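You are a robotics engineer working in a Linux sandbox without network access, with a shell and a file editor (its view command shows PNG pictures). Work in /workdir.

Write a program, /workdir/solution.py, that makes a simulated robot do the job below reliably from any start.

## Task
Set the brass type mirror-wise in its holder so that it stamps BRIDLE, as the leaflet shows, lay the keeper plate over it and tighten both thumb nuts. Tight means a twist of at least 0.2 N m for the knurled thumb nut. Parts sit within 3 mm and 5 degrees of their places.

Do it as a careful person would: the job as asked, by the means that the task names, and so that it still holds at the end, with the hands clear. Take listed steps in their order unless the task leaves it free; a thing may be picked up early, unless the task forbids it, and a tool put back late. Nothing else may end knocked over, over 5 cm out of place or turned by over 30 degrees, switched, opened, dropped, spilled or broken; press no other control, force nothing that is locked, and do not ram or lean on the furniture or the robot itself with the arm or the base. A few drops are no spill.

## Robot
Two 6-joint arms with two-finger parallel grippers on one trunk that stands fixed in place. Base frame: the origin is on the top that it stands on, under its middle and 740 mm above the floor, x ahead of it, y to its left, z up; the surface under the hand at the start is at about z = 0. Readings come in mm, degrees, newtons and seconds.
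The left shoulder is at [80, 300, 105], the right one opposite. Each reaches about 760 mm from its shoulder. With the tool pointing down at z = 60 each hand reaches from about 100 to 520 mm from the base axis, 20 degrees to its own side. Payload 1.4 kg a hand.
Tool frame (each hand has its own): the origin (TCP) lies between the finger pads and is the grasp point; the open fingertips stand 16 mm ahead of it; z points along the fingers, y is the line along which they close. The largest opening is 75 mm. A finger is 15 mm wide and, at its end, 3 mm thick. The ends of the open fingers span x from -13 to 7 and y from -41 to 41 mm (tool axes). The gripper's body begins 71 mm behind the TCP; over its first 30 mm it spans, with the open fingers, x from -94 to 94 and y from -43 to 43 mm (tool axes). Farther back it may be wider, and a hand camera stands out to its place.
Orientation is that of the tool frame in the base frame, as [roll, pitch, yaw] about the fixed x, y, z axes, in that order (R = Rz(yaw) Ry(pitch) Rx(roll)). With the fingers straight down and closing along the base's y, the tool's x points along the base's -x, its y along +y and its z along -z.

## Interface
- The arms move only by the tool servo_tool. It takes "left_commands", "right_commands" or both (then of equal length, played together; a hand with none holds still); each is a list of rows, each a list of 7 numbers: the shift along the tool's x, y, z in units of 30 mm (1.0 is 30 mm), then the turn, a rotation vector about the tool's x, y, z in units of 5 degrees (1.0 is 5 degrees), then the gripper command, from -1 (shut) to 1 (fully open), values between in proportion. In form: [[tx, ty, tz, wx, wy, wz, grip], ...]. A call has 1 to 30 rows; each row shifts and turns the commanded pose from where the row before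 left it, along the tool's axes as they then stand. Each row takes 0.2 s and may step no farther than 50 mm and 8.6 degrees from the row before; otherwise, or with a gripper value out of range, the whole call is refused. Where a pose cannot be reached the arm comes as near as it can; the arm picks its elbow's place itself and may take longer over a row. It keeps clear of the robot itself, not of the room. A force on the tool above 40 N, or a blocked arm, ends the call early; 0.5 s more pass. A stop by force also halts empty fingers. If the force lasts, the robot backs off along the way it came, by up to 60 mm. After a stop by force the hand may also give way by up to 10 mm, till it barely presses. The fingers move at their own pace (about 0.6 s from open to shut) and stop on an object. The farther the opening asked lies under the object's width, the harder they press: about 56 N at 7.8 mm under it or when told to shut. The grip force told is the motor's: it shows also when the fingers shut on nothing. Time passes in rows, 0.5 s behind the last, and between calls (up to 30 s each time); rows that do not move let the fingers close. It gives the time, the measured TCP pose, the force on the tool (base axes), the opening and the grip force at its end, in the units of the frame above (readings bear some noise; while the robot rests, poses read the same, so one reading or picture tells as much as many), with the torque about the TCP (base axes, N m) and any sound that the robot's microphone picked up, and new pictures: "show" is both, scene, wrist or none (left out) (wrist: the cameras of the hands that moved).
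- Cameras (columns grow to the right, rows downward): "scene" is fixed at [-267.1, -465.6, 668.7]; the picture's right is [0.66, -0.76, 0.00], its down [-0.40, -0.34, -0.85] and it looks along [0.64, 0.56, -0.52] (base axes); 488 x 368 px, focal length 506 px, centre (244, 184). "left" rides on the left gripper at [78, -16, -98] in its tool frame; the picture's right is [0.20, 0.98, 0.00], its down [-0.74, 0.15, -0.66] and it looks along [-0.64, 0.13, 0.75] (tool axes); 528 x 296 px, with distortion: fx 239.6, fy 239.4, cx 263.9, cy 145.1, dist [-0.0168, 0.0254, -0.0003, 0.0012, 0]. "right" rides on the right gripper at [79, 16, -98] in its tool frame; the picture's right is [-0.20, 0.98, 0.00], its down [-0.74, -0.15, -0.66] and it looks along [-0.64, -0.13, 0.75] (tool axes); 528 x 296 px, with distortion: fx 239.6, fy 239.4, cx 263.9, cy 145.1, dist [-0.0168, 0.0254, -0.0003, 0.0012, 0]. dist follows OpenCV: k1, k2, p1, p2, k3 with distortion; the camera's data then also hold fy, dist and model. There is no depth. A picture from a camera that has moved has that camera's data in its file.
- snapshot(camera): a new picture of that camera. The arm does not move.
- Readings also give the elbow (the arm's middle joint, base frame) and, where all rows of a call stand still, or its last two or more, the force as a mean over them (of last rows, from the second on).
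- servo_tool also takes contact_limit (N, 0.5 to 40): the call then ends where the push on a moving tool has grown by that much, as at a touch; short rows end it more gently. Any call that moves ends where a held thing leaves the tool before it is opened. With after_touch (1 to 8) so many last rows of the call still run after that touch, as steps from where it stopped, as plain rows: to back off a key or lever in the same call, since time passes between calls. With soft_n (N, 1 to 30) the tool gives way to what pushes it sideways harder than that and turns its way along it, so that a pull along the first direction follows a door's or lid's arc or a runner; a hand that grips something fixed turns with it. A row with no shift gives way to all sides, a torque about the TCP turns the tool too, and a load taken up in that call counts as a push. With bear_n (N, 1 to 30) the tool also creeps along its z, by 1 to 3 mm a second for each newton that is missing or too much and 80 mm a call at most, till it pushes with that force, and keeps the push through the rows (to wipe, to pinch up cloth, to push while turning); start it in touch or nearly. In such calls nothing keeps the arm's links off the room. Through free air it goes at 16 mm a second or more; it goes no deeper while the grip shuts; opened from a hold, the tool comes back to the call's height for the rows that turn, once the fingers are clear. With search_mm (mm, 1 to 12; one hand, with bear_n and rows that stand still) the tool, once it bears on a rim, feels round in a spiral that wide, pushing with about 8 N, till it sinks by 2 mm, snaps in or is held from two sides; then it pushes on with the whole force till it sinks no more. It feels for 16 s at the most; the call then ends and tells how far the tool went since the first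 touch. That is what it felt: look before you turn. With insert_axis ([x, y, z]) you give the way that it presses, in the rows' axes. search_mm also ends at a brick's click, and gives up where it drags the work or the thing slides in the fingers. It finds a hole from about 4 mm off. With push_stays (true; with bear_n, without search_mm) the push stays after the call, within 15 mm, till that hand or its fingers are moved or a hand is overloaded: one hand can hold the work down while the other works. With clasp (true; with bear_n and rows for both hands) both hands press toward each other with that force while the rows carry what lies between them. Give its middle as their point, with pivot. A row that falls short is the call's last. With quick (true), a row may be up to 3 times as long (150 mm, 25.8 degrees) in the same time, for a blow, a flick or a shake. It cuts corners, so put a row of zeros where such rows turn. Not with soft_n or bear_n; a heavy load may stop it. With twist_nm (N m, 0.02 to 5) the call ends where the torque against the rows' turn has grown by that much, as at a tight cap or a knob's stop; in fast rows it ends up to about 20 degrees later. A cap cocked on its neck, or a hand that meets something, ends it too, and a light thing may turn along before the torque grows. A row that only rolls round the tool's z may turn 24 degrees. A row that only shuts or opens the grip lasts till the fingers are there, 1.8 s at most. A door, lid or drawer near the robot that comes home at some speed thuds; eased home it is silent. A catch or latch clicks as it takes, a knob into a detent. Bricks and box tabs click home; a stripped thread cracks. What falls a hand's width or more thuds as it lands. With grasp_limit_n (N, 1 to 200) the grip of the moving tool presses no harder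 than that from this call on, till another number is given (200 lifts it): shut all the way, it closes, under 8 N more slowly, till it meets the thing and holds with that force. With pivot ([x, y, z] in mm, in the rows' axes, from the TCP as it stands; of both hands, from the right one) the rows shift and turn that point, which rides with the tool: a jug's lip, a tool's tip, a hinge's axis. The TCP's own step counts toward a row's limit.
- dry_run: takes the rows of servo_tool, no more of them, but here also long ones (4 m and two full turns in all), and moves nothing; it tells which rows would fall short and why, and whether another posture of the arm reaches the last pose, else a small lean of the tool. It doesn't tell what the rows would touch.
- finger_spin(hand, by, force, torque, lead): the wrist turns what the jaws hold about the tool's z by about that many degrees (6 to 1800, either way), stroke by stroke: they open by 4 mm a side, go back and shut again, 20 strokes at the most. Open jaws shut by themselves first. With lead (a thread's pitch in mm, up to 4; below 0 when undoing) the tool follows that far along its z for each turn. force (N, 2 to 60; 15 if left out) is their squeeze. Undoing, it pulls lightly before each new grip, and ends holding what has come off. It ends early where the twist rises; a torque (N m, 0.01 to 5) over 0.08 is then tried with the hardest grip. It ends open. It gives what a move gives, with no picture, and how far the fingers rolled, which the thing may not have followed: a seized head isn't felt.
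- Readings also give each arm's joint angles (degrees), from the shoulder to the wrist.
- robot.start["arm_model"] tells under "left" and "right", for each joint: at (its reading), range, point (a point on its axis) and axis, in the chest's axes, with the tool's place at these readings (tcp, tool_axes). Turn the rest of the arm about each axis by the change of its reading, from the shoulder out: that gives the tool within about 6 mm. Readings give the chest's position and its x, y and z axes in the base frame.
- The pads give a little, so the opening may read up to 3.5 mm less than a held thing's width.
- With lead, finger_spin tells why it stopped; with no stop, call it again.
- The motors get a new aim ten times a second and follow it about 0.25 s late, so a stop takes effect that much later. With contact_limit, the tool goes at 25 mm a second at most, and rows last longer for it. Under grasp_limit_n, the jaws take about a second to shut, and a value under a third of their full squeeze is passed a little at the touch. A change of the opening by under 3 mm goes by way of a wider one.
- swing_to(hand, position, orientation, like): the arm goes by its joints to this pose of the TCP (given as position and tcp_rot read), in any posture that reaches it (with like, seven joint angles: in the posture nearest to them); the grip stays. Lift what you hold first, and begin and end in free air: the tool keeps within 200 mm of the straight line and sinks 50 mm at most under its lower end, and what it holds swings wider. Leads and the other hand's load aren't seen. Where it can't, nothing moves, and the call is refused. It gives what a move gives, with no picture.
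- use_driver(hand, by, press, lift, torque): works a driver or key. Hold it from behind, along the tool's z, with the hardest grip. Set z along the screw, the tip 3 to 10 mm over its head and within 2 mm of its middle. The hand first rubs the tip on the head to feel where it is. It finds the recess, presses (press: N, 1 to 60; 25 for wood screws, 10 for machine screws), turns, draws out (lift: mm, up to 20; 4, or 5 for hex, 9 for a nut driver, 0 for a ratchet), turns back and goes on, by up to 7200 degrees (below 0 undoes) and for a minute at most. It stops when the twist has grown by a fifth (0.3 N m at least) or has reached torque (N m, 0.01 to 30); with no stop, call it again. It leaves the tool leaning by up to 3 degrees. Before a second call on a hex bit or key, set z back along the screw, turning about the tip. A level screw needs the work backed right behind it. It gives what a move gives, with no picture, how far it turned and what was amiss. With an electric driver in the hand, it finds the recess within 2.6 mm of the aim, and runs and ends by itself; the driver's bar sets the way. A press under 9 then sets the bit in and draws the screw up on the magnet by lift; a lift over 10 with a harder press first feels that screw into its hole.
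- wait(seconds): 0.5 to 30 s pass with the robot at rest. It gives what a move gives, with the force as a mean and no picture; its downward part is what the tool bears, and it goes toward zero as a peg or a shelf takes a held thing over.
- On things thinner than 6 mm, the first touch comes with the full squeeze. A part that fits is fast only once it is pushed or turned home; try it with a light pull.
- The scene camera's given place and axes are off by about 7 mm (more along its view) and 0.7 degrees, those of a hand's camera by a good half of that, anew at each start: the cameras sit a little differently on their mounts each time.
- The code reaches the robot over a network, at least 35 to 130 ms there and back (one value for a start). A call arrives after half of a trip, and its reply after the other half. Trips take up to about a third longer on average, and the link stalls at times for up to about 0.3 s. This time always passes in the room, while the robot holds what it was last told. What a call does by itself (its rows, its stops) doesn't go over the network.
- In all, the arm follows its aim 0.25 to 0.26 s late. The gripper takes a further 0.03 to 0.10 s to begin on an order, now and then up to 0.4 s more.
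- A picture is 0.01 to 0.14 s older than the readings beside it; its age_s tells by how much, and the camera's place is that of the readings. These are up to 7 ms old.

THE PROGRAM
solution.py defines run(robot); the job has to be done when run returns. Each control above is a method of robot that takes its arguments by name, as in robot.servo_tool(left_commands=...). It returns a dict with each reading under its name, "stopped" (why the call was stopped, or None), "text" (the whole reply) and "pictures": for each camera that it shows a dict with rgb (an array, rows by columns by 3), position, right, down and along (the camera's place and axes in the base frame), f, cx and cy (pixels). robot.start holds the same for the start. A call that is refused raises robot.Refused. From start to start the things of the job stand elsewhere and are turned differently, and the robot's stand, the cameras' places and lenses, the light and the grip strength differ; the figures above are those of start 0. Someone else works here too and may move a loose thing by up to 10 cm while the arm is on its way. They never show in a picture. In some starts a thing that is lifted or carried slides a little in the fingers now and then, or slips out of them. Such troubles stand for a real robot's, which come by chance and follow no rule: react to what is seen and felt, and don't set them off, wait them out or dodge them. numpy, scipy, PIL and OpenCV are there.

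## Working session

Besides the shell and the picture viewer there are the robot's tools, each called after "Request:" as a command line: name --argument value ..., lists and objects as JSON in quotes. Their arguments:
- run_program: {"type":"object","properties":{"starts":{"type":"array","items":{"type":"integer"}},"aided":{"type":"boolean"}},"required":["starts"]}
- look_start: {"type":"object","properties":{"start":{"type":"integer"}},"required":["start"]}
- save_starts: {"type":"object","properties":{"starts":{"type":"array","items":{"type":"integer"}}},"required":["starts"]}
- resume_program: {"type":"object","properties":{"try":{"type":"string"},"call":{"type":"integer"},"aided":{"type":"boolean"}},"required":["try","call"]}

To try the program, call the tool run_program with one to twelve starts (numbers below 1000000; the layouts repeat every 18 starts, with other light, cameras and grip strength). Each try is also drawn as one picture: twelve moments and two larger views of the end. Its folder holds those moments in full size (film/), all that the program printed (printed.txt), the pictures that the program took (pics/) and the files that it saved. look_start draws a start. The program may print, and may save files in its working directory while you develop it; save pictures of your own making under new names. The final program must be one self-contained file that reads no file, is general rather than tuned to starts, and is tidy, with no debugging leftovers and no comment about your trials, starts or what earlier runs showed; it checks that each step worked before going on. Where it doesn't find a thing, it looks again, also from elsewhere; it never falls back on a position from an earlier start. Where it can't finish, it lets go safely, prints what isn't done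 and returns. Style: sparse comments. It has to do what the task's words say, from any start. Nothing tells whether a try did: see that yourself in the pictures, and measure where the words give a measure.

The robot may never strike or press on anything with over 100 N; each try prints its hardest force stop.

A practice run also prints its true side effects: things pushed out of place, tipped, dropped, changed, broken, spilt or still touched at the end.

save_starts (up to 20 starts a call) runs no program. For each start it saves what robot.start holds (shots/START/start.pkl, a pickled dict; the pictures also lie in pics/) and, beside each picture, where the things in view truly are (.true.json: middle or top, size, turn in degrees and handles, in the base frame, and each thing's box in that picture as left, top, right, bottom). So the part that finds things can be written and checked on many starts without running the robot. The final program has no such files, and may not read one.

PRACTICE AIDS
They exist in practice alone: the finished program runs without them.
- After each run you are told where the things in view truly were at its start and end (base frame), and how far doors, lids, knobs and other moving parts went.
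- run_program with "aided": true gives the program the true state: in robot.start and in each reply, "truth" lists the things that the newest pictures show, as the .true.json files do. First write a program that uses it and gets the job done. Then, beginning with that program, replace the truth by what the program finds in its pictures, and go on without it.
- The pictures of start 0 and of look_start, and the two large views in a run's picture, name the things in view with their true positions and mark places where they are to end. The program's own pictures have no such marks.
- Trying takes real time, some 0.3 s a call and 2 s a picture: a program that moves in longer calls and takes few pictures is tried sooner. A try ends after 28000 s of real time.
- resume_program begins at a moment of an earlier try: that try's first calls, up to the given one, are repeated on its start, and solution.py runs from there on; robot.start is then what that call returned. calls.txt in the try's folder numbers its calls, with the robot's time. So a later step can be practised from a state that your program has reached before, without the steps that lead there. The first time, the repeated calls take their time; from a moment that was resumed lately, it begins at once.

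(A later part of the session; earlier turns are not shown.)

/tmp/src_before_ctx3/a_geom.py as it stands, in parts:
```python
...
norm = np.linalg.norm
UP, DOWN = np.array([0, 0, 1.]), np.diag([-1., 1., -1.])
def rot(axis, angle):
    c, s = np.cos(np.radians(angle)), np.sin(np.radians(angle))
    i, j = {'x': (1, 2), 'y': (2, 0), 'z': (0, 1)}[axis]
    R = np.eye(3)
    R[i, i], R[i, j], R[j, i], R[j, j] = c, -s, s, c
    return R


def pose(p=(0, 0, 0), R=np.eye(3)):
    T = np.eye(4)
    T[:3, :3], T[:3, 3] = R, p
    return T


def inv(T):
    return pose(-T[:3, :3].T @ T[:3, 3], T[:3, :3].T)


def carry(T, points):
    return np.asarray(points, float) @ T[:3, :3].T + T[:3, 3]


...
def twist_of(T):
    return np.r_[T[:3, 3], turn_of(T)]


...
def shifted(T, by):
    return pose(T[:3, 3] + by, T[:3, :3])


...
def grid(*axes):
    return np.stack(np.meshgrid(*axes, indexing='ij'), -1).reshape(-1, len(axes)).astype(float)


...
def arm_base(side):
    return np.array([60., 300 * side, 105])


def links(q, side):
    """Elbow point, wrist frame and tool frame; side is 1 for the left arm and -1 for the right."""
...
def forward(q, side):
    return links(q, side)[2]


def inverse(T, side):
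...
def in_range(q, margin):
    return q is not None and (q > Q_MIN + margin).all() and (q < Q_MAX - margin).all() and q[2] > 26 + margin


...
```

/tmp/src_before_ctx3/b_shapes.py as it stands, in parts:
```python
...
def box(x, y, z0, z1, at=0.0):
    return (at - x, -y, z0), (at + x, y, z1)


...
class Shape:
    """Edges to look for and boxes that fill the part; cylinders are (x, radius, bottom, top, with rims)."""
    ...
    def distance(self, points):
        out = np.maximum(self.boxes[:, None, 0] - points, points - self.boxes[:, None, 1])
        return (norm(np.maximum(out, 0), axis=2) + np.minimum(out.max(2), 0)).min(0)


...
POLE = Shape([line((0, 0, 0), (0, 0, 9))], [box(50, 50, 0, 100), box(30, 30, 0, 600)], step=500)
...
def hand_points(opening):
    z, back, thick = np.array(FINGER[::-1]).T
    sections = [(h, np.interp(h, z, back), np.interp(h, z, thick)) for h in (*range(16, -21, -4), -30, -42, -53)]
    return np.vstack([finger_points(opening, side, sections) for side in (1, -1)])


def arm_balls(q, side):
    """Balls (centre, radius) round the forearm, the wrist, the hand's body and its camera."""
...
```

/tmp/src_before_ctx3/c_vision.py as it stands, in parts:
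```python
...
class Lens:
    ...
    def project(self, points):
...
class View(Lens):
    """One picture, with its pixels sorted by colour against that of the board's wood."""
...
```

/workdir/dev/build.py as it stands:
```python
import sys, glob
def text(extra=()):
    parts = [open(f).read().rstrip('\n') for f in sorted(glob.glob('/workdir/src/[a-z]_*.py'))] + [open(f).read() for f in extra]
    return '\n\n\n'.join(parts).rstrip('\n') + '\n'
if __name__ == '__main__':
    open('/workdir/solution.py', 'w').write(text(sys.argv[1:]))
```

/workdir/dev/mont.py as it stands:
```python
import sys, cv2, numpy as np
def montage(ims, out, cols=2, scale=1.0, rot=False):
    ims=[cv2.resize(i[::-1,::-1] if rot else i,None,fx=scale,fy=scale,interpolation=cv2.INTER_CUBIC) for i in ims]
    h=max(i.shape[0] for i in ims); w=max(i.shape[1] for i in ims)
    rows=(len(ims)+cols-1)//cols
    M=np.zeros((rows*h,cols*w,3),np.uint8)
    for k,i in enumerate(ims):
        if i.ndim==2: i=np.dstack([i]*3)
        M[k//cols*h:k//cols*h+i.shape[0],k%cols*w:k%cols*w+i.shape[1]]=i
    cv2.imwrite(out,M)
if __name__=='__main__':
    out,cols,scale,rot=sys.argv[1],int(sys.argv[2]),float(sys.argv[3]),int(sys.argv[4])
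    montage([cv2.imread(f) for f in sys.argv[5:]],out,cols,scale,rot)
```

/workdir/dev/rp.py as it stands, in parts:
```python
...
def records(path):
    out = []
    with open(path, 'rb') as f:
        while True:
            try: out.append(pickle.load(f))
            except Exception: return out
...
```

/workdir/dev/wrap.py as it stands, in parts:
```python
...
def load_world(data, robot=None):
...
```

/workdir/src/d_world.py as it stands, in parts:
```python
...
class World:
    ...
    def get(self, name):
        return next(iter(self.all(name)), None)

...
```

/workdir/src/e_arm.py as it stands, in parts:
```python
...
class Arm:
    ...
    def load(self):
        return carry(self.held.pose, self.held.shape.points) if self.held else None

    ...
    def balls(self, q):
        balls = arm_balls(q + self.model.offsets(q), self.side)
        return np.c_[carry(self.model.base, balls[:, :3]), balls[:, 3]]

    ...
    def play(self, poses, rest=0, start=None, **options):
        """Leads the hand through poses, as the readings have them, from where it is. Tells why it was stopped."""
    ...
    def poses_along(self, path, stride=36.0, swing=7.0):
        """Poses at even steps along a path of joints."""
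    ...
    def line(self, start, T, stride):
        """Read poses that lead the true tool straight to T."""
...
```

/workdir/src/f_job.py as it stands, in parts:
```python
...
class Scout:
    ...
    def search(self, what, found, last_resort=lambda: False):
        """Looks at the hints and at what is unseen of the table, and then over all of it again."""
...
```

```bash
cd /workdir; for s in 16 3 12 11; do echo "--- $s"; grep -A7 "####" runs/017_start$s/printed.txt | grep "####\|pic \|true" | cut -c1-150 | grep -v "^--" | awk '{ if ($2=="pic") printf "   pic %s;", $3; else print }' ; done | cut -c1-170
```

```text
--- 16
#### [96] dropped I at [464.9  232.22  19.  ] speed 17
   pic 26;      true I [([400.0, 229.0, 26.0], -74.0, 180)] [([465.0, 135.0, 28.0], -90.0, 0)]
   pic 27;      true I [([400.0, 229.0, 26.0], -74.0, 180)] [([465.0, 135.0, 28.0], -90.0, 0)]
   pic 28;      true I [([400.0, 229.0, 26.0], -74.0, 180)] [([465.0, 135.0, 28.0], -90.0, 0)]
#### [113] dropped D at [490.29 176.62  19.  ] speed 21
   pic 31;      true D [([485.0, 184.0, 46.0], -74.0, 0)] [([465.0, 135.0, 28.0], -90.0, 0)]
   pic 32;      true D [([485.0, 184.0, 46.0], -74.0, 0)] [([465.0, 135.0, 28.0], -90.0, 0)]
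   pic 33;      true D [([485.0, 184.0, 46.0], -74.0, 0)] [([465.0, 135.0, 28.0], -90.0, 0)]
#### [130] dropped L at [480.37  49.06  19.  ] speed 24
   pic 36;      true L [([452.0, 24.0, 46.0], -106.0, 0)] [([465.0, 135.0, 28.0], -90.0, 0)]
   pic 37;      true L [([452.0, 24.0, 46.0], -106.0, 0)] [([465.0, 135.0, 28.0], -90.0, 0)]
   pic 38;      true L [([452.0, 24.0, 46.0], -106.0, 0)] [([465.0, 135.0, 28.0], -90.0, 0)]
#### [148] dropped E at [478.49  96.35  19.  ] speed 9
   pic 41;      true E [([532.0, 65.0, 19.0], -35.0, 90)] [([465.0, 135.0, 28.0], -90.0, 0)]
   pic 42;      true E [([532.0, 65.0, 19.0], -35.0, 90)] [([465.0, 135.0, 28.0], -90.0, 0)]
   pic 43;      true E [([532.0, 65.0, 19.0], -35.0, 90)] [([465.0, 135.0, 28.0], -90.0, 0)]
--- 3
#### [89] dropped I at [405.3  240.76  19.  ] speed 5
   pic 22;      true I [([401.0, 283.0, 23.0], 69.0, 103)] [([415.0, 135.0, 28.0], -90.0, 0)]
   pic 23;      true I [([401.0, 283.0, 23.0], 69.0, 103)] [([415.0, 135.0, 28.0], -90.0, 0)]
   pic 24;      true I [([401.0, 283.0, 23.0], 69.0, 103)] [([415.0, 135.0, 28.0], -90.0, 0)]
--- 12
#### [79] dropped I at [394.62 238.09  19.  ] speed 11
   pic 22;      true I [([387.0, 239.0, 46.0], 75.0, 0)] [([365.0, 135.0, 28.0], -90.0, 0)]
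   pic 23;      true I [([387.0, 239.0, 46.0], 75.0, 0)] [([365.0, 135.0, 28.0], -90.0, 0)]
   pic 24;      true I [([387.0, 239.0, 46.0], 75.0, 0)] [([365.0, 135.0, 28.0], -90.0, 0)]
--- 11
#### [50] dropped nut at [353.38  60.36  19.  ] speed 4
   pic 16;      true nut [([182.0, 210.0, 15.0], 172.0, 0), ([349.0, 49.0, 43.0], -12.0, 0)] [([365.0, 135.0, 28.0], -90.0, 0)]
   pic 17;      true nut [([182.0, 210.0, 15.0], 172.0, 0), ([349.0, 49.0, 43.0], -12.0, 0)] [([365.0, 135.0, 28.0], -90.0, 0)]
   pic 18;      true nut [([182.0, 210.0, 15.0], 172.0, 0), ([349.0, 49.0, 43.0], -12.0, 0)] [([365.0, 135.0, 28.0], -90.0, 0)]
#### [65] dropped nut at [353.71 199.72  19.  ] speed 6
   pic 21;      true nut [([352.0, 199.0, 43.0], 104.0, 0), ([349.0, 49.0, 43.0], -12.0, 0)] [([365.0, 135.0, 28.0], -90.0, 0)]
   pic 22;      true nut [([352.0, 199.0, 43.0], 104.0, 0), ([349.0, 49.0, 43.0], -12.0, 0)] [([365.0, 135.0, 28.0], -90.0, 0)]
   pic 23;      true nut [([352.0, 199.0, 43.0], 104.0, 0), ([349.0, 49.0, 43.0], -12.0, 0)] [([365.0, 135.0, 28.0], -90.0, 0)]
```

```bash
cd /workdir/dev; cat > t17.py <<'EOF'
from rp import *
def crop(rec, P, half=45, k=3):
    n, data, name, pic, truth = rec; w = sol.load_world(data); arm = next(a for a in w.arms if a.name == name)
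    v = View(pic); uv = v.project(carry(inv(arm.camera), P))
    im = cv2.getRectSubPix(pic['rgb'], (2*half, 2*half), tuple(map(float, uv)))
    m = np.dstack([v.brass, v.grey & (v.shade < .45), v.wood]).astype(np.uint8) * 255
    mm = cv2.getRectSubPix(m, (2*half, 2*half), tuple(map(float, np.round(uv))))
    return [np.ascontiguousarray(cv2.resize(x, None, fx=k, fy=k, interpolation=cv2.INTER_CUBIC)[::-1, ::-1, ::-1]) for x in (im, mm)]
if __name__ == '__main__':
    ims = []
    for run, pics, P in [('017_start16', (26,27,28), (400,229,26)), ('017_start16', (31,32,33), (485,184,46)), ('017_start16', (41,42,43), (532,65,19)), ('017_start3', (22,23,24), (401,283,23)), ('017_start11', (21,22,23), (352,199,43))]:
        R = records(f'/workdir/runs/{run}/sight.pkl')
        for i in pics: ims += crop(R[i-1], np.array(P, float), 40, 3)
    montage(ims, '/tmp/m.png', 6)
EOF
python3 t17.py
```

```text
(no output)
```

View /tmp/m.png

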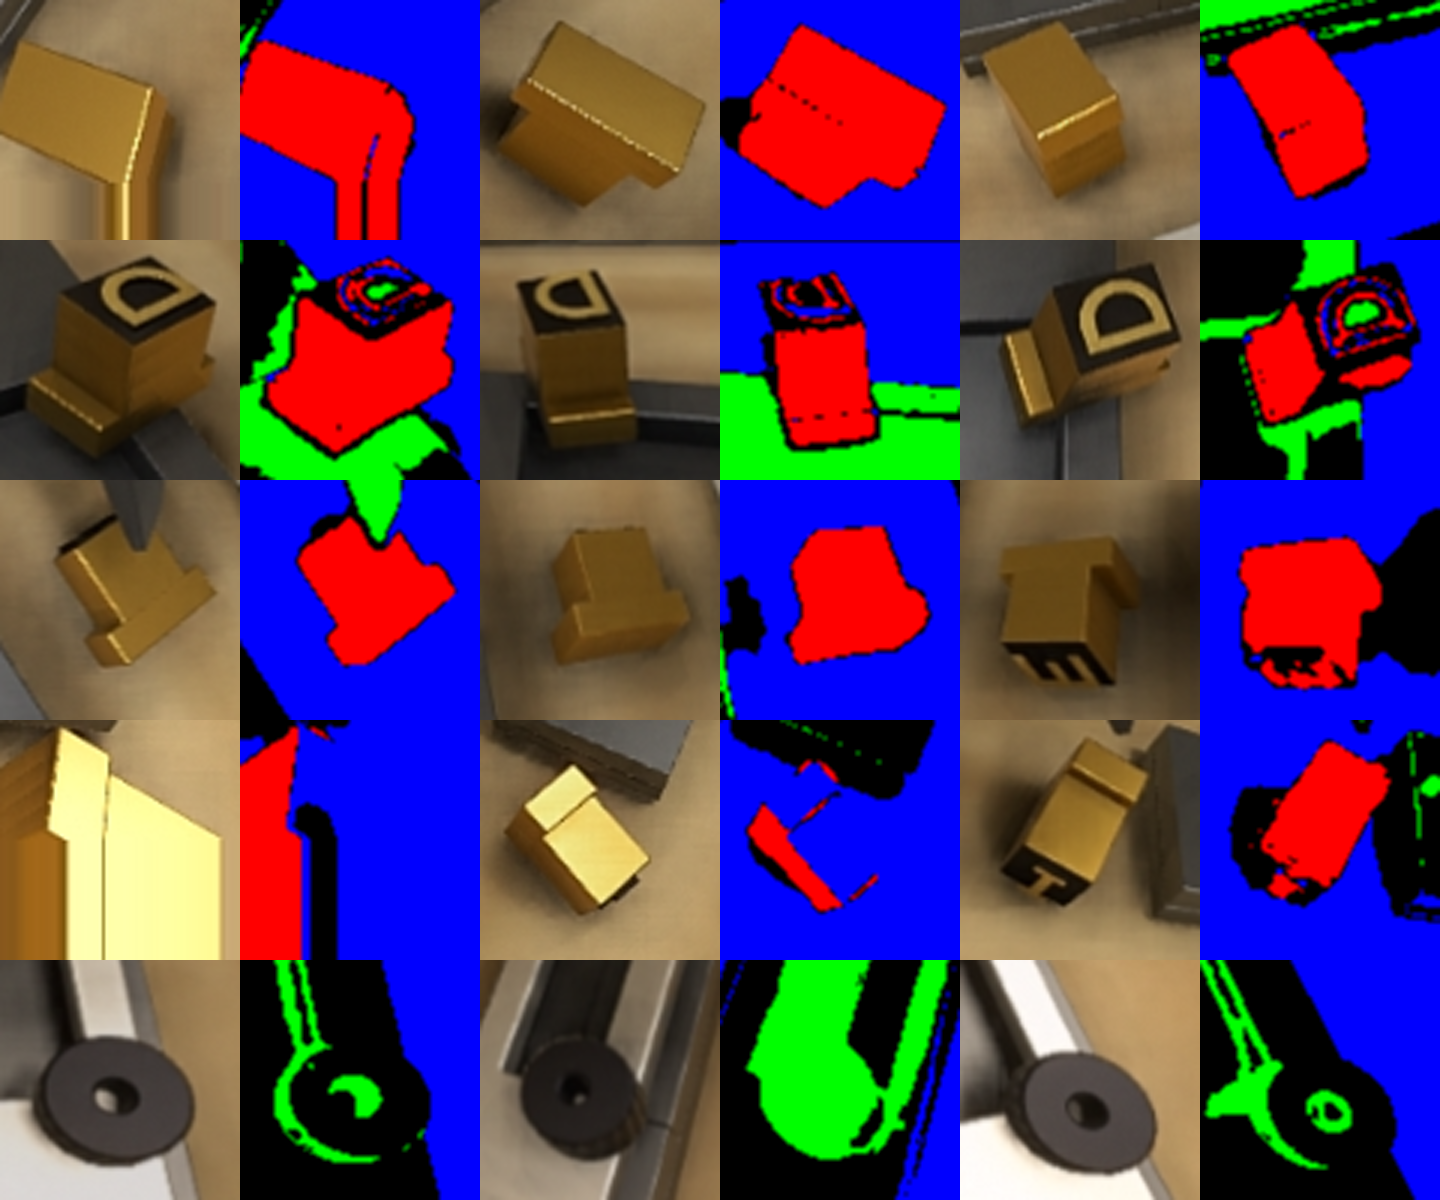

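```bash
cd /workdir/dev; grep -m3 "extra" ../runs/017_start3/printed.txt | cut -c1-400; cat > x8.py <<'EOF'
def run(robot):
    world = World(); arm = Arm(robot, world, 1); rng = np.random.default_rng(3); out = []
    goal = inverse(pose((330, 300, 130), DOWN), 1)
    arm.play(arm.poses_along([goal]), 2)
    for i in range(420):
        az, lean, roll, spin, z = rng.uniform((-100, -40, -30, -112, 10), (100, 40, 30, 112, 150))
        if i % 2: lean, roll, z = lean * (i % 4 == 1), 0, rng.uniform(12, 50)
        R = rot('z', az) @ rot('y', -lean) @ rot('x', roll) @ rot('z', spin) @ DOWN
        way = rot('z', az)[:, 0]
        far = pose(np.r_[60, 300, z] + way * (290 + 160 * np.sin(np.radians(lean))), R)
        q = inverse(far, 1)
        if not in_range(q, 2): continue
        poses = [arm.aim] + [forward(arm.q + (q - arm.q) * s, 1) for s in (.25, .5, .75, 1)]
        for k in range(26):
            T = shifted(far, -way * 10 * (k + 1))
            if not in_range(inverse(T, 1), 0): break
            poses.append(T)
        rows = [[*map(float, twist_of(inv(a) @ b) / (30, 30, 30, 5, 5, 5)), 1.0 if i % 3 == 0 else 0.] for a, b in zip(poses, poses[1:])]
        try: r = robot.dry_run(left_commands=rows)
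        except robot.Refused as e: print('refused', e); continue
        out.append((poses, rows[0][6], {k: v for k, v in r.items() if k != 'pictures'}))
        if len(out) < 5: print(r)
    import pickle; pickle.dump(out, open('dry.pkl', 'wb')); print(len(out))
EOF
cd ..; python3 dev/build.py dev/x8.py
```

```text
   [98] extra: {'left hand out of reach, approached as far as the arm can': "row 6 (row 6: the arm would meet the robot's body; short by 4.0 mm and 0.0 degrees)"}
   [99] extra: {'left hand out of reach, approached as far as the arm can': "row 1 (row 1: the arm would meet the robot's body; short by 18.0 mm and 1.0 degrees)"}
   [100] extra: {'left hand out of reach, approached as far as the arm can': "row 1 (row 1: the arm would meet the robot's body; short by 18.0 mm and 1.0 degrees)"}
```

Request:
run_program --starts '[0]' --aided true

```text
start 0: the program ran to its end; ended at 44 s after 378 calls; force stops 0; side effects: none; picture: runs/018_start0/film.png
truly, at the start (base frame, mm): brass letter b block middle [238.0, 26.0, 26.0], turned 53.0 degrees; brass letter r block middle [501.0, 318.0, 26.0], turned -38.0 degrees; brass letter i block middle [412.0, -124.0, 26.0], turned 80.0 degrees; brass letter d block middle [439.0, 458.0, 26.0], turned -64.0 degrees; brass letter l block middle [352.0, 51.0, 26.0], turned 85.0 degrees; brass letter e block middle [355.0, 187.0, 26.0], turned 27.0 degrees; slotted keeper plate middle [285.0, 185.0, 23.0], turned -90.0 degrees; knurled thumb nut middle [478.0, 207.0, 15.0], turned -5.0 degrees; knurled thumb nut middle [438.0, -254.0, 15.0], turned 26.0 degrees; brass letter t block middle [410.0, 370.0, 26.0], turned -97.0 degrees; steel type holder middle [415.0, 135.0, 28.0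], turned -90.0 degrees; brass type work board middle [450.0, 135.0, 10.0], turned -90.0 degrees; brass letter h block middle [270.0, -170.0, 26.0], turned -84.0 degrees; brass letter p block middle [270.0, 440.0, 26.0], turned -95.0 degrees; brass type leaflet middle [629.0, 135.0, 142.0], turned -90.0 degrees
truly, at the end (base frame, mm): brass letter b block middle [238.0, 26.0, 26.0], turned 53.0 degrees; brass letter r block middle [501.0, 318.0, 26.0], turned -38.0 degrees; brass letter i block middle [412.0, -124.0, 26.0], turned 80.0 degrees; brass letter d block middle [439.0, 458.0, 26.0], turned -64.0 degrees; brass letter l block middle [352.0, 51.0, 26.0], turned 85.0 degrees; brass letter e block middle [355.0, 187.0, 26.0], turned 27.0 degrees; slotted keeper plate middle [285.0, 185.0, 23.0], turned -90.0 degrees; knurled thumb nut middle [478.0, 207.0, 15.0], turned -5.0 degrees; knurled thumb nut middle [438.0, -254.0, 15.0], turned 26.0 degrees; brass letter t block middle [410.0, 370.0, 26.0], turned -97.0 degrees; brass letter p block middle [270.0, 440.0, 26.0], turned -95.0 degrees; brass letter h block middle [270.0, -170.0, 26.0], turned -84.0 degrees; steel type holder middle [415.0, 135.0, 28.0], turned -90.0 degrees; brass type work board middle [450.0, 135.0, 10.0], turned -90.0 degrees; brass type leaflet middle [629.0, 135.0, 142.0], turned -90.0 degrees
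rt by 11.0 mm and 0.0 degrees; no clear posture reaches the last pose from here)", 'left hand would fall short': "row 22, 23, 24, 25, 26, 27, 28, 29, 30 (row 22: the arm would meet the robot's body; short by 11.0 mm and 0.0 degrees; no clear posture reaches the last pose from here)", 'truth': [{'name': 'brass letter b block', 'centre': [238.0, 26.0, 26.0], 'size': [20.0, 32.0, 34.0], 'yaw': 53.0, 'tilt': 0, 'foot_top_z': [9.0, 43.0]}, {'name': 'brass letter r block', 'centre': [501.0, 318.0, 26.0], 'size': [20.0, 32.0, 34.0], 'yaw': -38.0, 'tilt': 0, 'foot_top_z': [9.0, 43.0]}, {'name': 'brass letter i block', 'centre': [412.0, -124.0, 26.0], 'size': [20.0, 32.0, 34.0], 'yaw': 80.0, 'tilt': 0, 'foot_top_z': [9.0, 43.0]}, {'name': 'brass letter d block', 'centre': [439.0, 458.0, 26.0], 'size': [20.0, 32.0, 34.0], 'yaw': -64.0, 'tilt': 0, 'foot_top_z': [9.0, 43.0]}, {'name': 'brass letter l block', 'centre': [352.0, 51.0, 26.0], 'size': [20.0, 32.0, 34.0], 'yaw': 85.0, 'tilt': 0, 'foot_top_z': [9.0, 43.0]}, {'name': 'brass letter e block', 'centre': [355.0, 187.0, 26.0], 'size': [20.0, 32.0, 34.0], 'yaw': 27.0, 'tilt': 0, 'foot_top_z': [9.0, 43.0]}, {'name': 'slotted keeper plate', 'centre': [285.0, 185.0, 23.0], 'size': [232.0, 46.0, 8.0], 'yaw': -90.0, 'tilt': 0, 'foot_top_z': [19.0, 27.0]}, {'name': 'knurled thumb nut', 'centre': [478.0, 207.0, 15.0], 'size': [28.0, 26.0, 12.0], 'yaw': -5.0, 'tilt': 0, 'foot_top_z': [9.0, 21.0]}, {'name': 'knurled thumb nut', 'centre': [438.0, -254.0, 15.0], 'size': [28.0, 26.0, 12.0], 'yaw': 26.0, 'tilt': 0, 'foot_top_z': [9.0, 21.0]}, {'name': 'brass letter t block', 'centre': [410.0, 370.0, 26.0], 'size': [20.0, 32.0, 34.0], 'yaw': -97.0, 'tilt': 0, 'foot_top_z': [9.0, 43.0]}, {'name': 'brass letter p block', 'centre': [270.0, 440.0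, 26.0], 'size': [20.0, 32.0, 34.0], 'yaw': -95.0, 'tilt': 0, 'foot_top_z': [9.0, 43.0]}, {'name': 'brass letter h block', 'centre': [270.0, -170.0, 26.0], 'size': [20.0, 32.0, 34.0], 'yaw': -84.0, 'tilt': 0, 'foot_top_z': [9.0, 43.0]}, {'name': 'steel type holder', 'centre': [415.0, 135.0, 28.0], 'size': [236.0, 58.0, 37.0], 'yaw': -90.0, 'tilt': 0, 'foot_top_z': [9.0, 46.0]}, {'name': 'brass type work board', 'centre': [450.0, 135.0, 10.0], 'size': [800.0, 560.0, 19.0], 'yaw': -90.0, 'tilt': 0, 'foot_top_z': [0.0, 19.0]}, {'name': 'brass type leaflet', 'centre': [629.0, 135.0, 142.0], 'size': [420.0, 193.0, 265.0], 'yaw': -90.0, 'tilt': 0, 'foot_top_z': [9.0, 274.0]}], 'pictures': {}}
377
```

```bash
cd /workdir/dev; cat > t18.py <<'EOF'
from lib import *
import re, collections
D = pickle.load(open('/workdir/runs/018_start0/dry.pkl', 'rb'))
free, hit, why = [], [], collections.Counter()
for poses, g, r in D:
    t = r.get('left hand would fall short')
    n = len(poses)
    if t:
        m = re.search(r'\(row (\d+): ([^;]*);', t); n = int(m.group(1)); why[m.group(2)] += 1
        if n > 4 and 'body' in m.group(2): hit.append((inverse(poses[n], 1), inverse(poses[n - 1], 1), g))
    free += [(inverse(T, 1), g) for T in poses[4:n]]
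print(why, len(free), len(hit))
pickle.dump((free, hit), open('/tmp/self.pkl', 'wb'))
# distance of the hand's parts from the base axis and the upper arm
def parts(q, opening):
    elbow, wrist, T = links(q, 1)
    P = dict(tip=carry(T, grid((-7, 7), (-opening/2-3, opening/2+3), (16,))), back=carry(T, grid((-94,), (-43, 43), (-55, -90))), cam=carry(T, [(94, -16, -98)]), wrist=wrist[None, :3, 3])
    return P
for q, q0, g in hit[:40]:
    P = parts(q, 75 if g else 37)
    print(q.round(), g, {k: (np.round(np.hypot(*(v[:, :2] - (60, 300)).T).min()).item(), round(v[np.hypot(*(v[:, :2] - (60, 300)).T).argmin(), 2])) for k, v in P.items()})
EOF
python3 t18.py | cut -c1-170
```

```text
Counter({"the arm would meet the robot's body": 348}) 5704 309
[ -1. -26. 147.  61.  90.  38.] 0.0 {'tip': (84.0, 11), 'back': (164.0, 81), 'cam': (106.0, 126), 'wrist': (141.0, 192)}
[ 56. -28. 143.  65.  90. -34.] 1.0 {'tip': (79.0, 33), 'back': (174.0, 104), 'cam': (66.0, 147), 'wrist': (144.0, 215)}
[ 59. -14. 135.  81. 108.  38.] 0.0 {'tip': (68.0, 72), 'back': (177.0, 133), 'cam': (83.0, 167), 'wrist': (168.0, 218)}
[-49.  10. 133.  74.  87. -24.] 0.0 {'tip': (62.0, 34), 'back': (185.0, 43), 'cam': (77.0, 170), 'wrist': (216.0, 145)}
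[-54. -26. 143.  63.  90.  25.] 0.0 {'tip': (93.0, 27), 'back': (185.0, 98), 'cam': (80.0, 141), 'wrist': (148.0, 209)}
[ 75. -31. 135.  88. 118. -21.] 0.0 {'tip': (91.0, 110), 'back': (125.0, 128), 'cam': (67.0, 241), 'wrist': (120.0, 257)}
[  8. -29. 145.  66.  90.  31.] 1.0 {'tip': (66.0, 30), 'back': (165.0, 99), 'cam': (88.0, 145), 'wrist': (135.0, 210)}
[ 30. -28. 146.  59.  83.  11.] 0.0 {'tip': (101.0, 19), 'back': (194.0, 124), 'cam': (52.0, 134), 'wrist': (144.0, 204)}
[ 60. -18. 144.  54.  90.  11.] 0.0 {'tip': (119.0, 4), 'back': (220.0, 75), 'cam': (59.0, 118), 'wrist': (173.0, 186)}
[-74. -37. 160.  35.  98. -82.] 0.0 {'tip': (178.0, -8), 'back': (134.0, 75), 'cam': (182.0, 106), 'wrist': (128.0, 165)}
[ 89.   4. 130.  76.  99. -58.] 0.0 {'tip': (112.0, 43), 'back': (159.0, 78), 'cam': (169.0, 177), 'wrist': (221.0, 177)}
[-12. -30. 147.  62.  90.  33.] 1.0 {'tip': (70.0, 17), 'back': (165.0, 88), 'cam': (92.0, 131), 'wrist': (134.0, 199)}
[-37. -24. 144.  46.  89.   9.] 0.0 {'tip': (161.0, 13), 'back': (235.0, 138), 'cam': (68.0, 105), 'wrist': (171.0, 203)}
[ 64. -23. 136.  68.  92.  50.] 1.0 {'tip': (97.0, 51), 'back': (176.0, 124), 'cam': (143.0, 160), 'wrist': (164.0, 232)}
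[-83. -25. 136.  77.  81. -35.] 0.0 {'tip': (68.0, 67), 'back': (169.0, 137), 'cam': (56.0, 180), 'wrist': (147.0, 238)}
[ 77. -27. 142.  61.  90.  10.] 1.0 {'tip': (111.0, 31), 'back': (206.0, 143), 'cam': (47.0, 140), 'wrist': (153.0, 217)}
[-61. -44. 151.  56. 111.  79.] 0.0 {'tip': (137.0, 24), 'back': (124.0, 153), 'cam': (170.0, 100), 'wrist': (110.0, 211)}
[ -1. -22. 143.  59.  90.  12.] 0.0 {'tip': (109.0, 20), 'back': (210.0, 91), 'cam': (54.0, 134), 'wrist': (163.0, 202)}
[ 59. -65. 160.  52.  74. -81.] 0.0 {'tip': (151.0, 23), 'back': (106.0, 129), 'cam': (146.0, 89), 'wrist': (70.0, 195)}
[ 13. -30. 149.  61.  90.  79.] 1.0 {'tip': (89.0, 12), 'back': (115.0, 83), 'cam': (183.0, 126), 'wrist': (131.0, 194)}
[ 21. -21. 144.  68. 131. -13.] 0.0 {'tip': (129.0, 63), 'back': (166.0, 70), 'cam': (56.0, 180), 'wrist': (148.0, 194)}
[-66.  12. 123.  81.  84. -65.] 0.0 {'tip': (109.0, 48), 'back': (188.0, 100), 'cam': (181.0, 152), 'wrist': (248.0, 175)}
[ 64. -19. 144.  55.  90. -41.] 0.0 {'tip': (119.0, 8), 'back': (192.0, 79), 'cam': (96.0, 122), 'wrist': (170.0, 190)}
[  1. -49. 145.  65.  81.  40.] 0.0 {'tip': (113.0, 59), 'back': (143.0, 167), 'cam': (113.0, 164), 'wrist': (95.0, 244)}
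[ 64. -15. 145.  54.  90.  11.] 1.0 {'tip': (106.0, -3), 'back': (212.0, 61), 'cam': (55.0, 117), 'wrist': (173.0, 174)}
[-79. -18. 143.  55.  90.  10.] 0.0 {'tip': (120.0, 8), 'back': (220.0, 79), 'cam': (57.0, 122), 'wrist': (173.0, 191)}
[-18. -13. 143.  46. 109.  12.] 1.0 {'tip': (163.0, -15), 'back': (246.0, 125), 'cam': (68.0, 89), 'wrist': (191.0, 177)}
[-21. -51. 158.  44.  84.  20.] 0.0 {'tip': (140.0, 3), 'back': (176.0, 132), 'cam': (74.0, 78), 'wrist': (102.0, 189)}
[ 78. -14. 139.  54.  90. -17.] 1.0 {'tip': (133.0, 11), 'back': (233.0, 82), 'cam': (61.0, 125), 'wrist': (191.0, 193)}
[-88. -21. 146.  55.  90.  21.] 0.0 {'tip': (105.0, 4), 'back': (200.0, 75), 'cam': (73.0, 118), 'wrist': (160.0, 186)}
[ 36. -31. 134.  66. 109.   8.] 0.0 {'tip': (143.0, 77), 'back': (216.0, 218), 'cam': (36.0, 163), 'wrist': (150.0, 264)}
[-38. -16. 143.  64.  91.  13.] 1.0 {'tip': (75.0, 20), 'back': (187.0, 70), 'cam': (50.0, 145), 'wrist': (163.0, 186)}
[ 70.  -6. 143.  63. 107. -31.] 0.0 {'tip': (92.0, 18), 'back': (159.0, 37), 'cam': (86.0, 159), 'wrist': (179.0, 161)}
[-26. -56. 159.  56.  77.  61.] 0.0 {'tip': (124.0, 12), 'back': (109.0, 98), 'cam': (147.0, 132), 'wrist': (79.0, 186)}
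[-102.  -33.  128.   85.   83.   -8.] 0.0 {'tip': (80.0, 107), 'back': (180.0, 223), 'cam': (14.0, 223), 'wrist': (126.0, 292)}
[-61.   7. 129.  78.  96.  73.] 0.0 {'tip': (91.0, 37), 'back': (160.0, 99), 'cam': (201.0, 115), 'wrist': (223.0, 170)}
[-43. -30. 145.  57. 106.  24.] 1.0 {'tip': (125.0, 33), 'back': (198.0, 158), 'cam': (61.0, 111), 'wrist': (146.0, 211)}
[ 49. -31. 151.  60.  90.  29.] 0.0 {'tip': (71.0, 5), 'back': (161.0, 76), 'cam': (82.0, 119), 'wrist': (126.0, 187)}
[-78.   7. 128.  75.  85. -92.] 1.0 {'tip': (105.0, 32), 'back': (149.0, 103), 'cam': (223.0, 107), 'wrist': (230.0, 173)}
[-68. -23. 141.  62.  90.  19.] 0.0 {'tip': (106.0, 28), 'back': (203.0, 99), 'cam': (69.0, 142), 'wrist': (161.0, 210)}
```

```bash
cd /workdir/dev; cat > t19.py <<'EOF'
from lib import *
free, hit = pickle.load(open('/tmp/self.pkl', 'rb'))
def seg(P, a, b):
    t = np.clip((P - a) @ (b - a) / ((b - a) @ (b - a)), 0, 1); return norm(P - a - t[:, None] * (b - a), axis=1)
def feats(q, g):
    elbow, wrist, T = links(q, 1)
    fine = carry(T, hand_points(75 if g else 37)); balls = arm_balls(q, 1)[8:]
    P = np.r_[fine, balls[:, :3]]; r = np.r_[np.zeros(len(fine)), balls[:, 3]]
    sh = arm_base(1) + rot('z', -q[0]) @ (20, 0, 0)
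    return (seg(P, np.array([60, 300, 0.]), np.array([60, 300, 105.])) - r).min(), (seg(P, sh, elbow) - r).min()
H = np.array([feats(q, g) for q, _, g in hit]); H0 = np.array([feats(q, g) for _, q, g in hit]); F = np.array([feats(q, g) for q, g in free])
print(np.percentile(H.min(1), [0, 10, 50, 90, 97, 100]), np.percentile(H0.min(1), [0, 10, 50, 90, 100]))
for i in np.argsort(-H.min(1))[:14]: print(H[i], hit[i][0].round(), forward(hit[i][0], 1)[:3, 3].round())
for a, b in itertools.product((45, 55, 60, 65, 70), (35, 45, 55, 65)):
    print(a, b, 'missed hits', ((H[:, 0] > a) & (H[:, 1] > b)).sum(), 'lost', ((F[:, 0] < a) | (F[:, 1] < b)).sum())
EOF
python3 t19.py | cut -c1-170
```

```text
[ 14.26  24.67  41.85  78.05  96.84 251.15] [ 21.93  31.65  50.13  87.67 257.31]
[277.48 251.15] [ 84.  -8. 122.  30.  86.  89.] [ 46. -77. 136.]
[245.04 223.03] [ 86.   3. 121.  36.  98. -62.] [146. -27.  57.]
[240.05 219.64] [ 82.   4. 120.  43.  86. -66.] [133.  -6.  40.]
[198.31 177.83] [ 88.   3. 119.  33.  90.   3.] [ 71. -38.  54.]
[114.65 105.72] [-72.   9. 130.  74.  84. -95.] [ 79. 441.  14.]
[109.12 105.52] [-66.  12. 123.  81.  84. -65.] [ 92. 433.  48.]
[122.89 105.22] [-115.    4.  126.   77.   83.   58.] [ 54. 448.  57.]
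[114.62 104.54] [ 73.   5. 126.  74.  86. -54.] [122. 173.  45.]
[116.01 103.14] [-91.   4. 126.  73.  86.  34.] [ 92. 437.  51.]
[105.73  97.54] [-78.   7. 128.  75.  85. -92.] [ 64. 449.  25.]
[112.08  94.6 ] [ 89.   4. 130.  76.  99. -58.] [126. 179.  52.]
[113.92  94.2 ] [-83. -10. 135.  65.  88. -63.] [ 44. 450.  39.]
[114.02  93.44] [  74.    4.  133.   73.   85. -101.] [124. 174.  15.]
[110.74  91.31] [ 81.  10. 129.  69.  86. -47.] [102. 170.  20.]
45 35 missed hits 196 lost 75
45 45 missed hits 130 lost 238
45 55 missed hits 74 lost 479
45 65 missed hits 49 lost 789
55 35 missed hits 168 lost 124
55 45 missed hits 124 lost 247
55 55 missed hits 74 lost 481
55 65 missed hits 49 lost 789
60 35 missed hits 137 lost 195
60 45 missed hits 120 lost 274
60 55 missed hits 73 lost 484
60 65 missed hits 49 lost 789
65 35 missed hits 112 lost 269
65 45 missed hits 108 lost 315
65 55 missed hits 72 lost 491
65 65 missed hits 49 lost 789
70 35 missed hits 84 lost 381
70 45 missed hits 83 lost 417
70 55 missed hits 71 lost 512
70 65 missed hits 49 lost 792
```

```bash
cd /workdir/dev; cat > t19.py <<'EOF'
from lib import *
free, hit = pickle.load(open('/tmp/self.pkl', 'rb'))
def seg(P, a, b):
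    t = np.clip((P - a) @ (b - a) / ((b - a) @ (b - a)), 0, 1); return norm(P - a - t[:, None] * (b - a), axis=1)
def feats(q, g):
    elbow, wrist, T = links(q, 1)
    fine = carry(T, hand_points(75 if g else 37)); balls = arm_balls(q, 1)[8:]
    P = np.r_[fine, balls[:, :3]]; r = np.r_[np.zeros(len(fine)), balls[:, 3]]
    sh = arm_base(1) + rot('z', -q[0]) @ (20, 0, 0)
    B = Shape([line((0,0,0),(0,0,9))], [box(40, 100, 0, 70)], step=500)
    return (B.distance(P - (60, 300, 0)) - r).min(), (seg(P, sh, elbow) - r).min(), (POLE.distance(P) - r).min()
H = np.array([feats(q, g) for q, _, g in hit]); F = np.array([feats(q, g) for q, g in free])
for a, b in itertools.product((10, 20, 30, 40), (25, 35, 45, 55)):
    print(a, b, 'missed hits', ((H[:, 0] > a) & (H[:, 1] > b) & (H[:, 2] > 10)).sum(), 'lost', ((F[:, 0] < a) | (F[:, 1] < b)).sum())
m = (H[:, 0] > 25) & (H[:, 1] > 45) & (H[:, 2] > 10)
for i in np.flatnonzero(m): print(H[i], hit[i][0].round(), forward(hit[i][0], 1)[:3, 3].round())
EOF
python3 t19.py | cut -c1-170 | head -60
```

```text
10 25 missed hits 140 lost 211
10 35 missed hits 89 lost 263
10 45 missed hits 52 lost 396
10 55 missed hits 20 lost 600
20 25 missed hits 79 lost 440
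20 35 missed hits 44 lost 480
20 45 missed hits 25 lost 589
20 55 missed hits 6 lost 748
30 25 missed hits 43 lost 796
30 35 missed hits 24 lost 825
30 45 missed hits 15 lost 901
30 55 missed hits 4 lost 1016
40 25 missed hits 25 lost 1213
40 35 missed hits 15 lost 1229
40 45 missed hits 9 lost 1276
40 55 missed hits 2 lost 1350
[ 29.45  49.45 147.89] [ -1. -26. 147.  61.  90.  38.] [162. 276.  27.]
[ 57.67  45.82 134.47] [ 75. -31. 135.  88. 118. -21.] [163. 274. 129.]
[ 49.78  50.13 139.47] [  1. -49. 145.  65.  81.  40.] [175. 245.  82.]
[ 26.68  50.5  124.77] [ 18. -27. 148.  59.  90.  39.] [153. 241.  27.]
[ 32.79  57.58 256.81] [-17. -47. 135.  84. 103. -49.] [109. 387. 124.]
[ 42.75  47.66 224.  ] [ -3. -32. 146.  66.  90. -84.] [180. 350.  42.]
[ 46.51  56.11 136.12] [ 17. -49. 140.  70.  84.  43.] [157. 222. 100.]
[ 31.11  54.18 107.45] [ 22. -28. 144.  64.  90.  52.] [154. 225.  44.]
[ 29.72  49.18 108.31] [ 17. -28. 147.  62.  90.  56.] [159. 232.  34.]
[ 46.1   57.53 206.42] [ 10. -27. 143.  64.  90. -48.] [179. 313.  46.]
[ 31.25  46.74 234.24] [ -4. -28. 147.  61.  90. -42.] [164. 336.  31.]
[ 37.14  47.77 225.1 ] [ 16. -41. 139.  84. 117. -35.] [141. 379. 120.]
[ 25.22  47.43 185.31] [-24. -27. 150.  58.  90.  43.] [169. 316.  20.]
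[ 55.5   52.25 109.57] [103. -47. 127.  87.  90. -42.] [ 73. 216. 146.]
[ 38.16  48.54 211.8 ] [ 21. -18. 144.  70. 115. -30.] [164. 357.  64.]
[ 35.15  62.17 143.06] [ 19. -15. 135.  83. 110.  99.] [161. 281.  61.]
[ 25.19  46.6  172.53] [ 28. -32. 147.  65.  90. -85.] [189. 282.  39.]
[ 47.02  50.22 220.8 ] [ -1. -32. 145.  67.  90. -82.] [182. 345.  49.]
[ 40.09  52.09 228.68] [ -17.  -24.  139.   81.   74. -114.] [165. 327.  56.]
[ 54.67  52.97 215.89] [  9. -46. 141.  76.  99. -74.] [174. 351.  96.]
```

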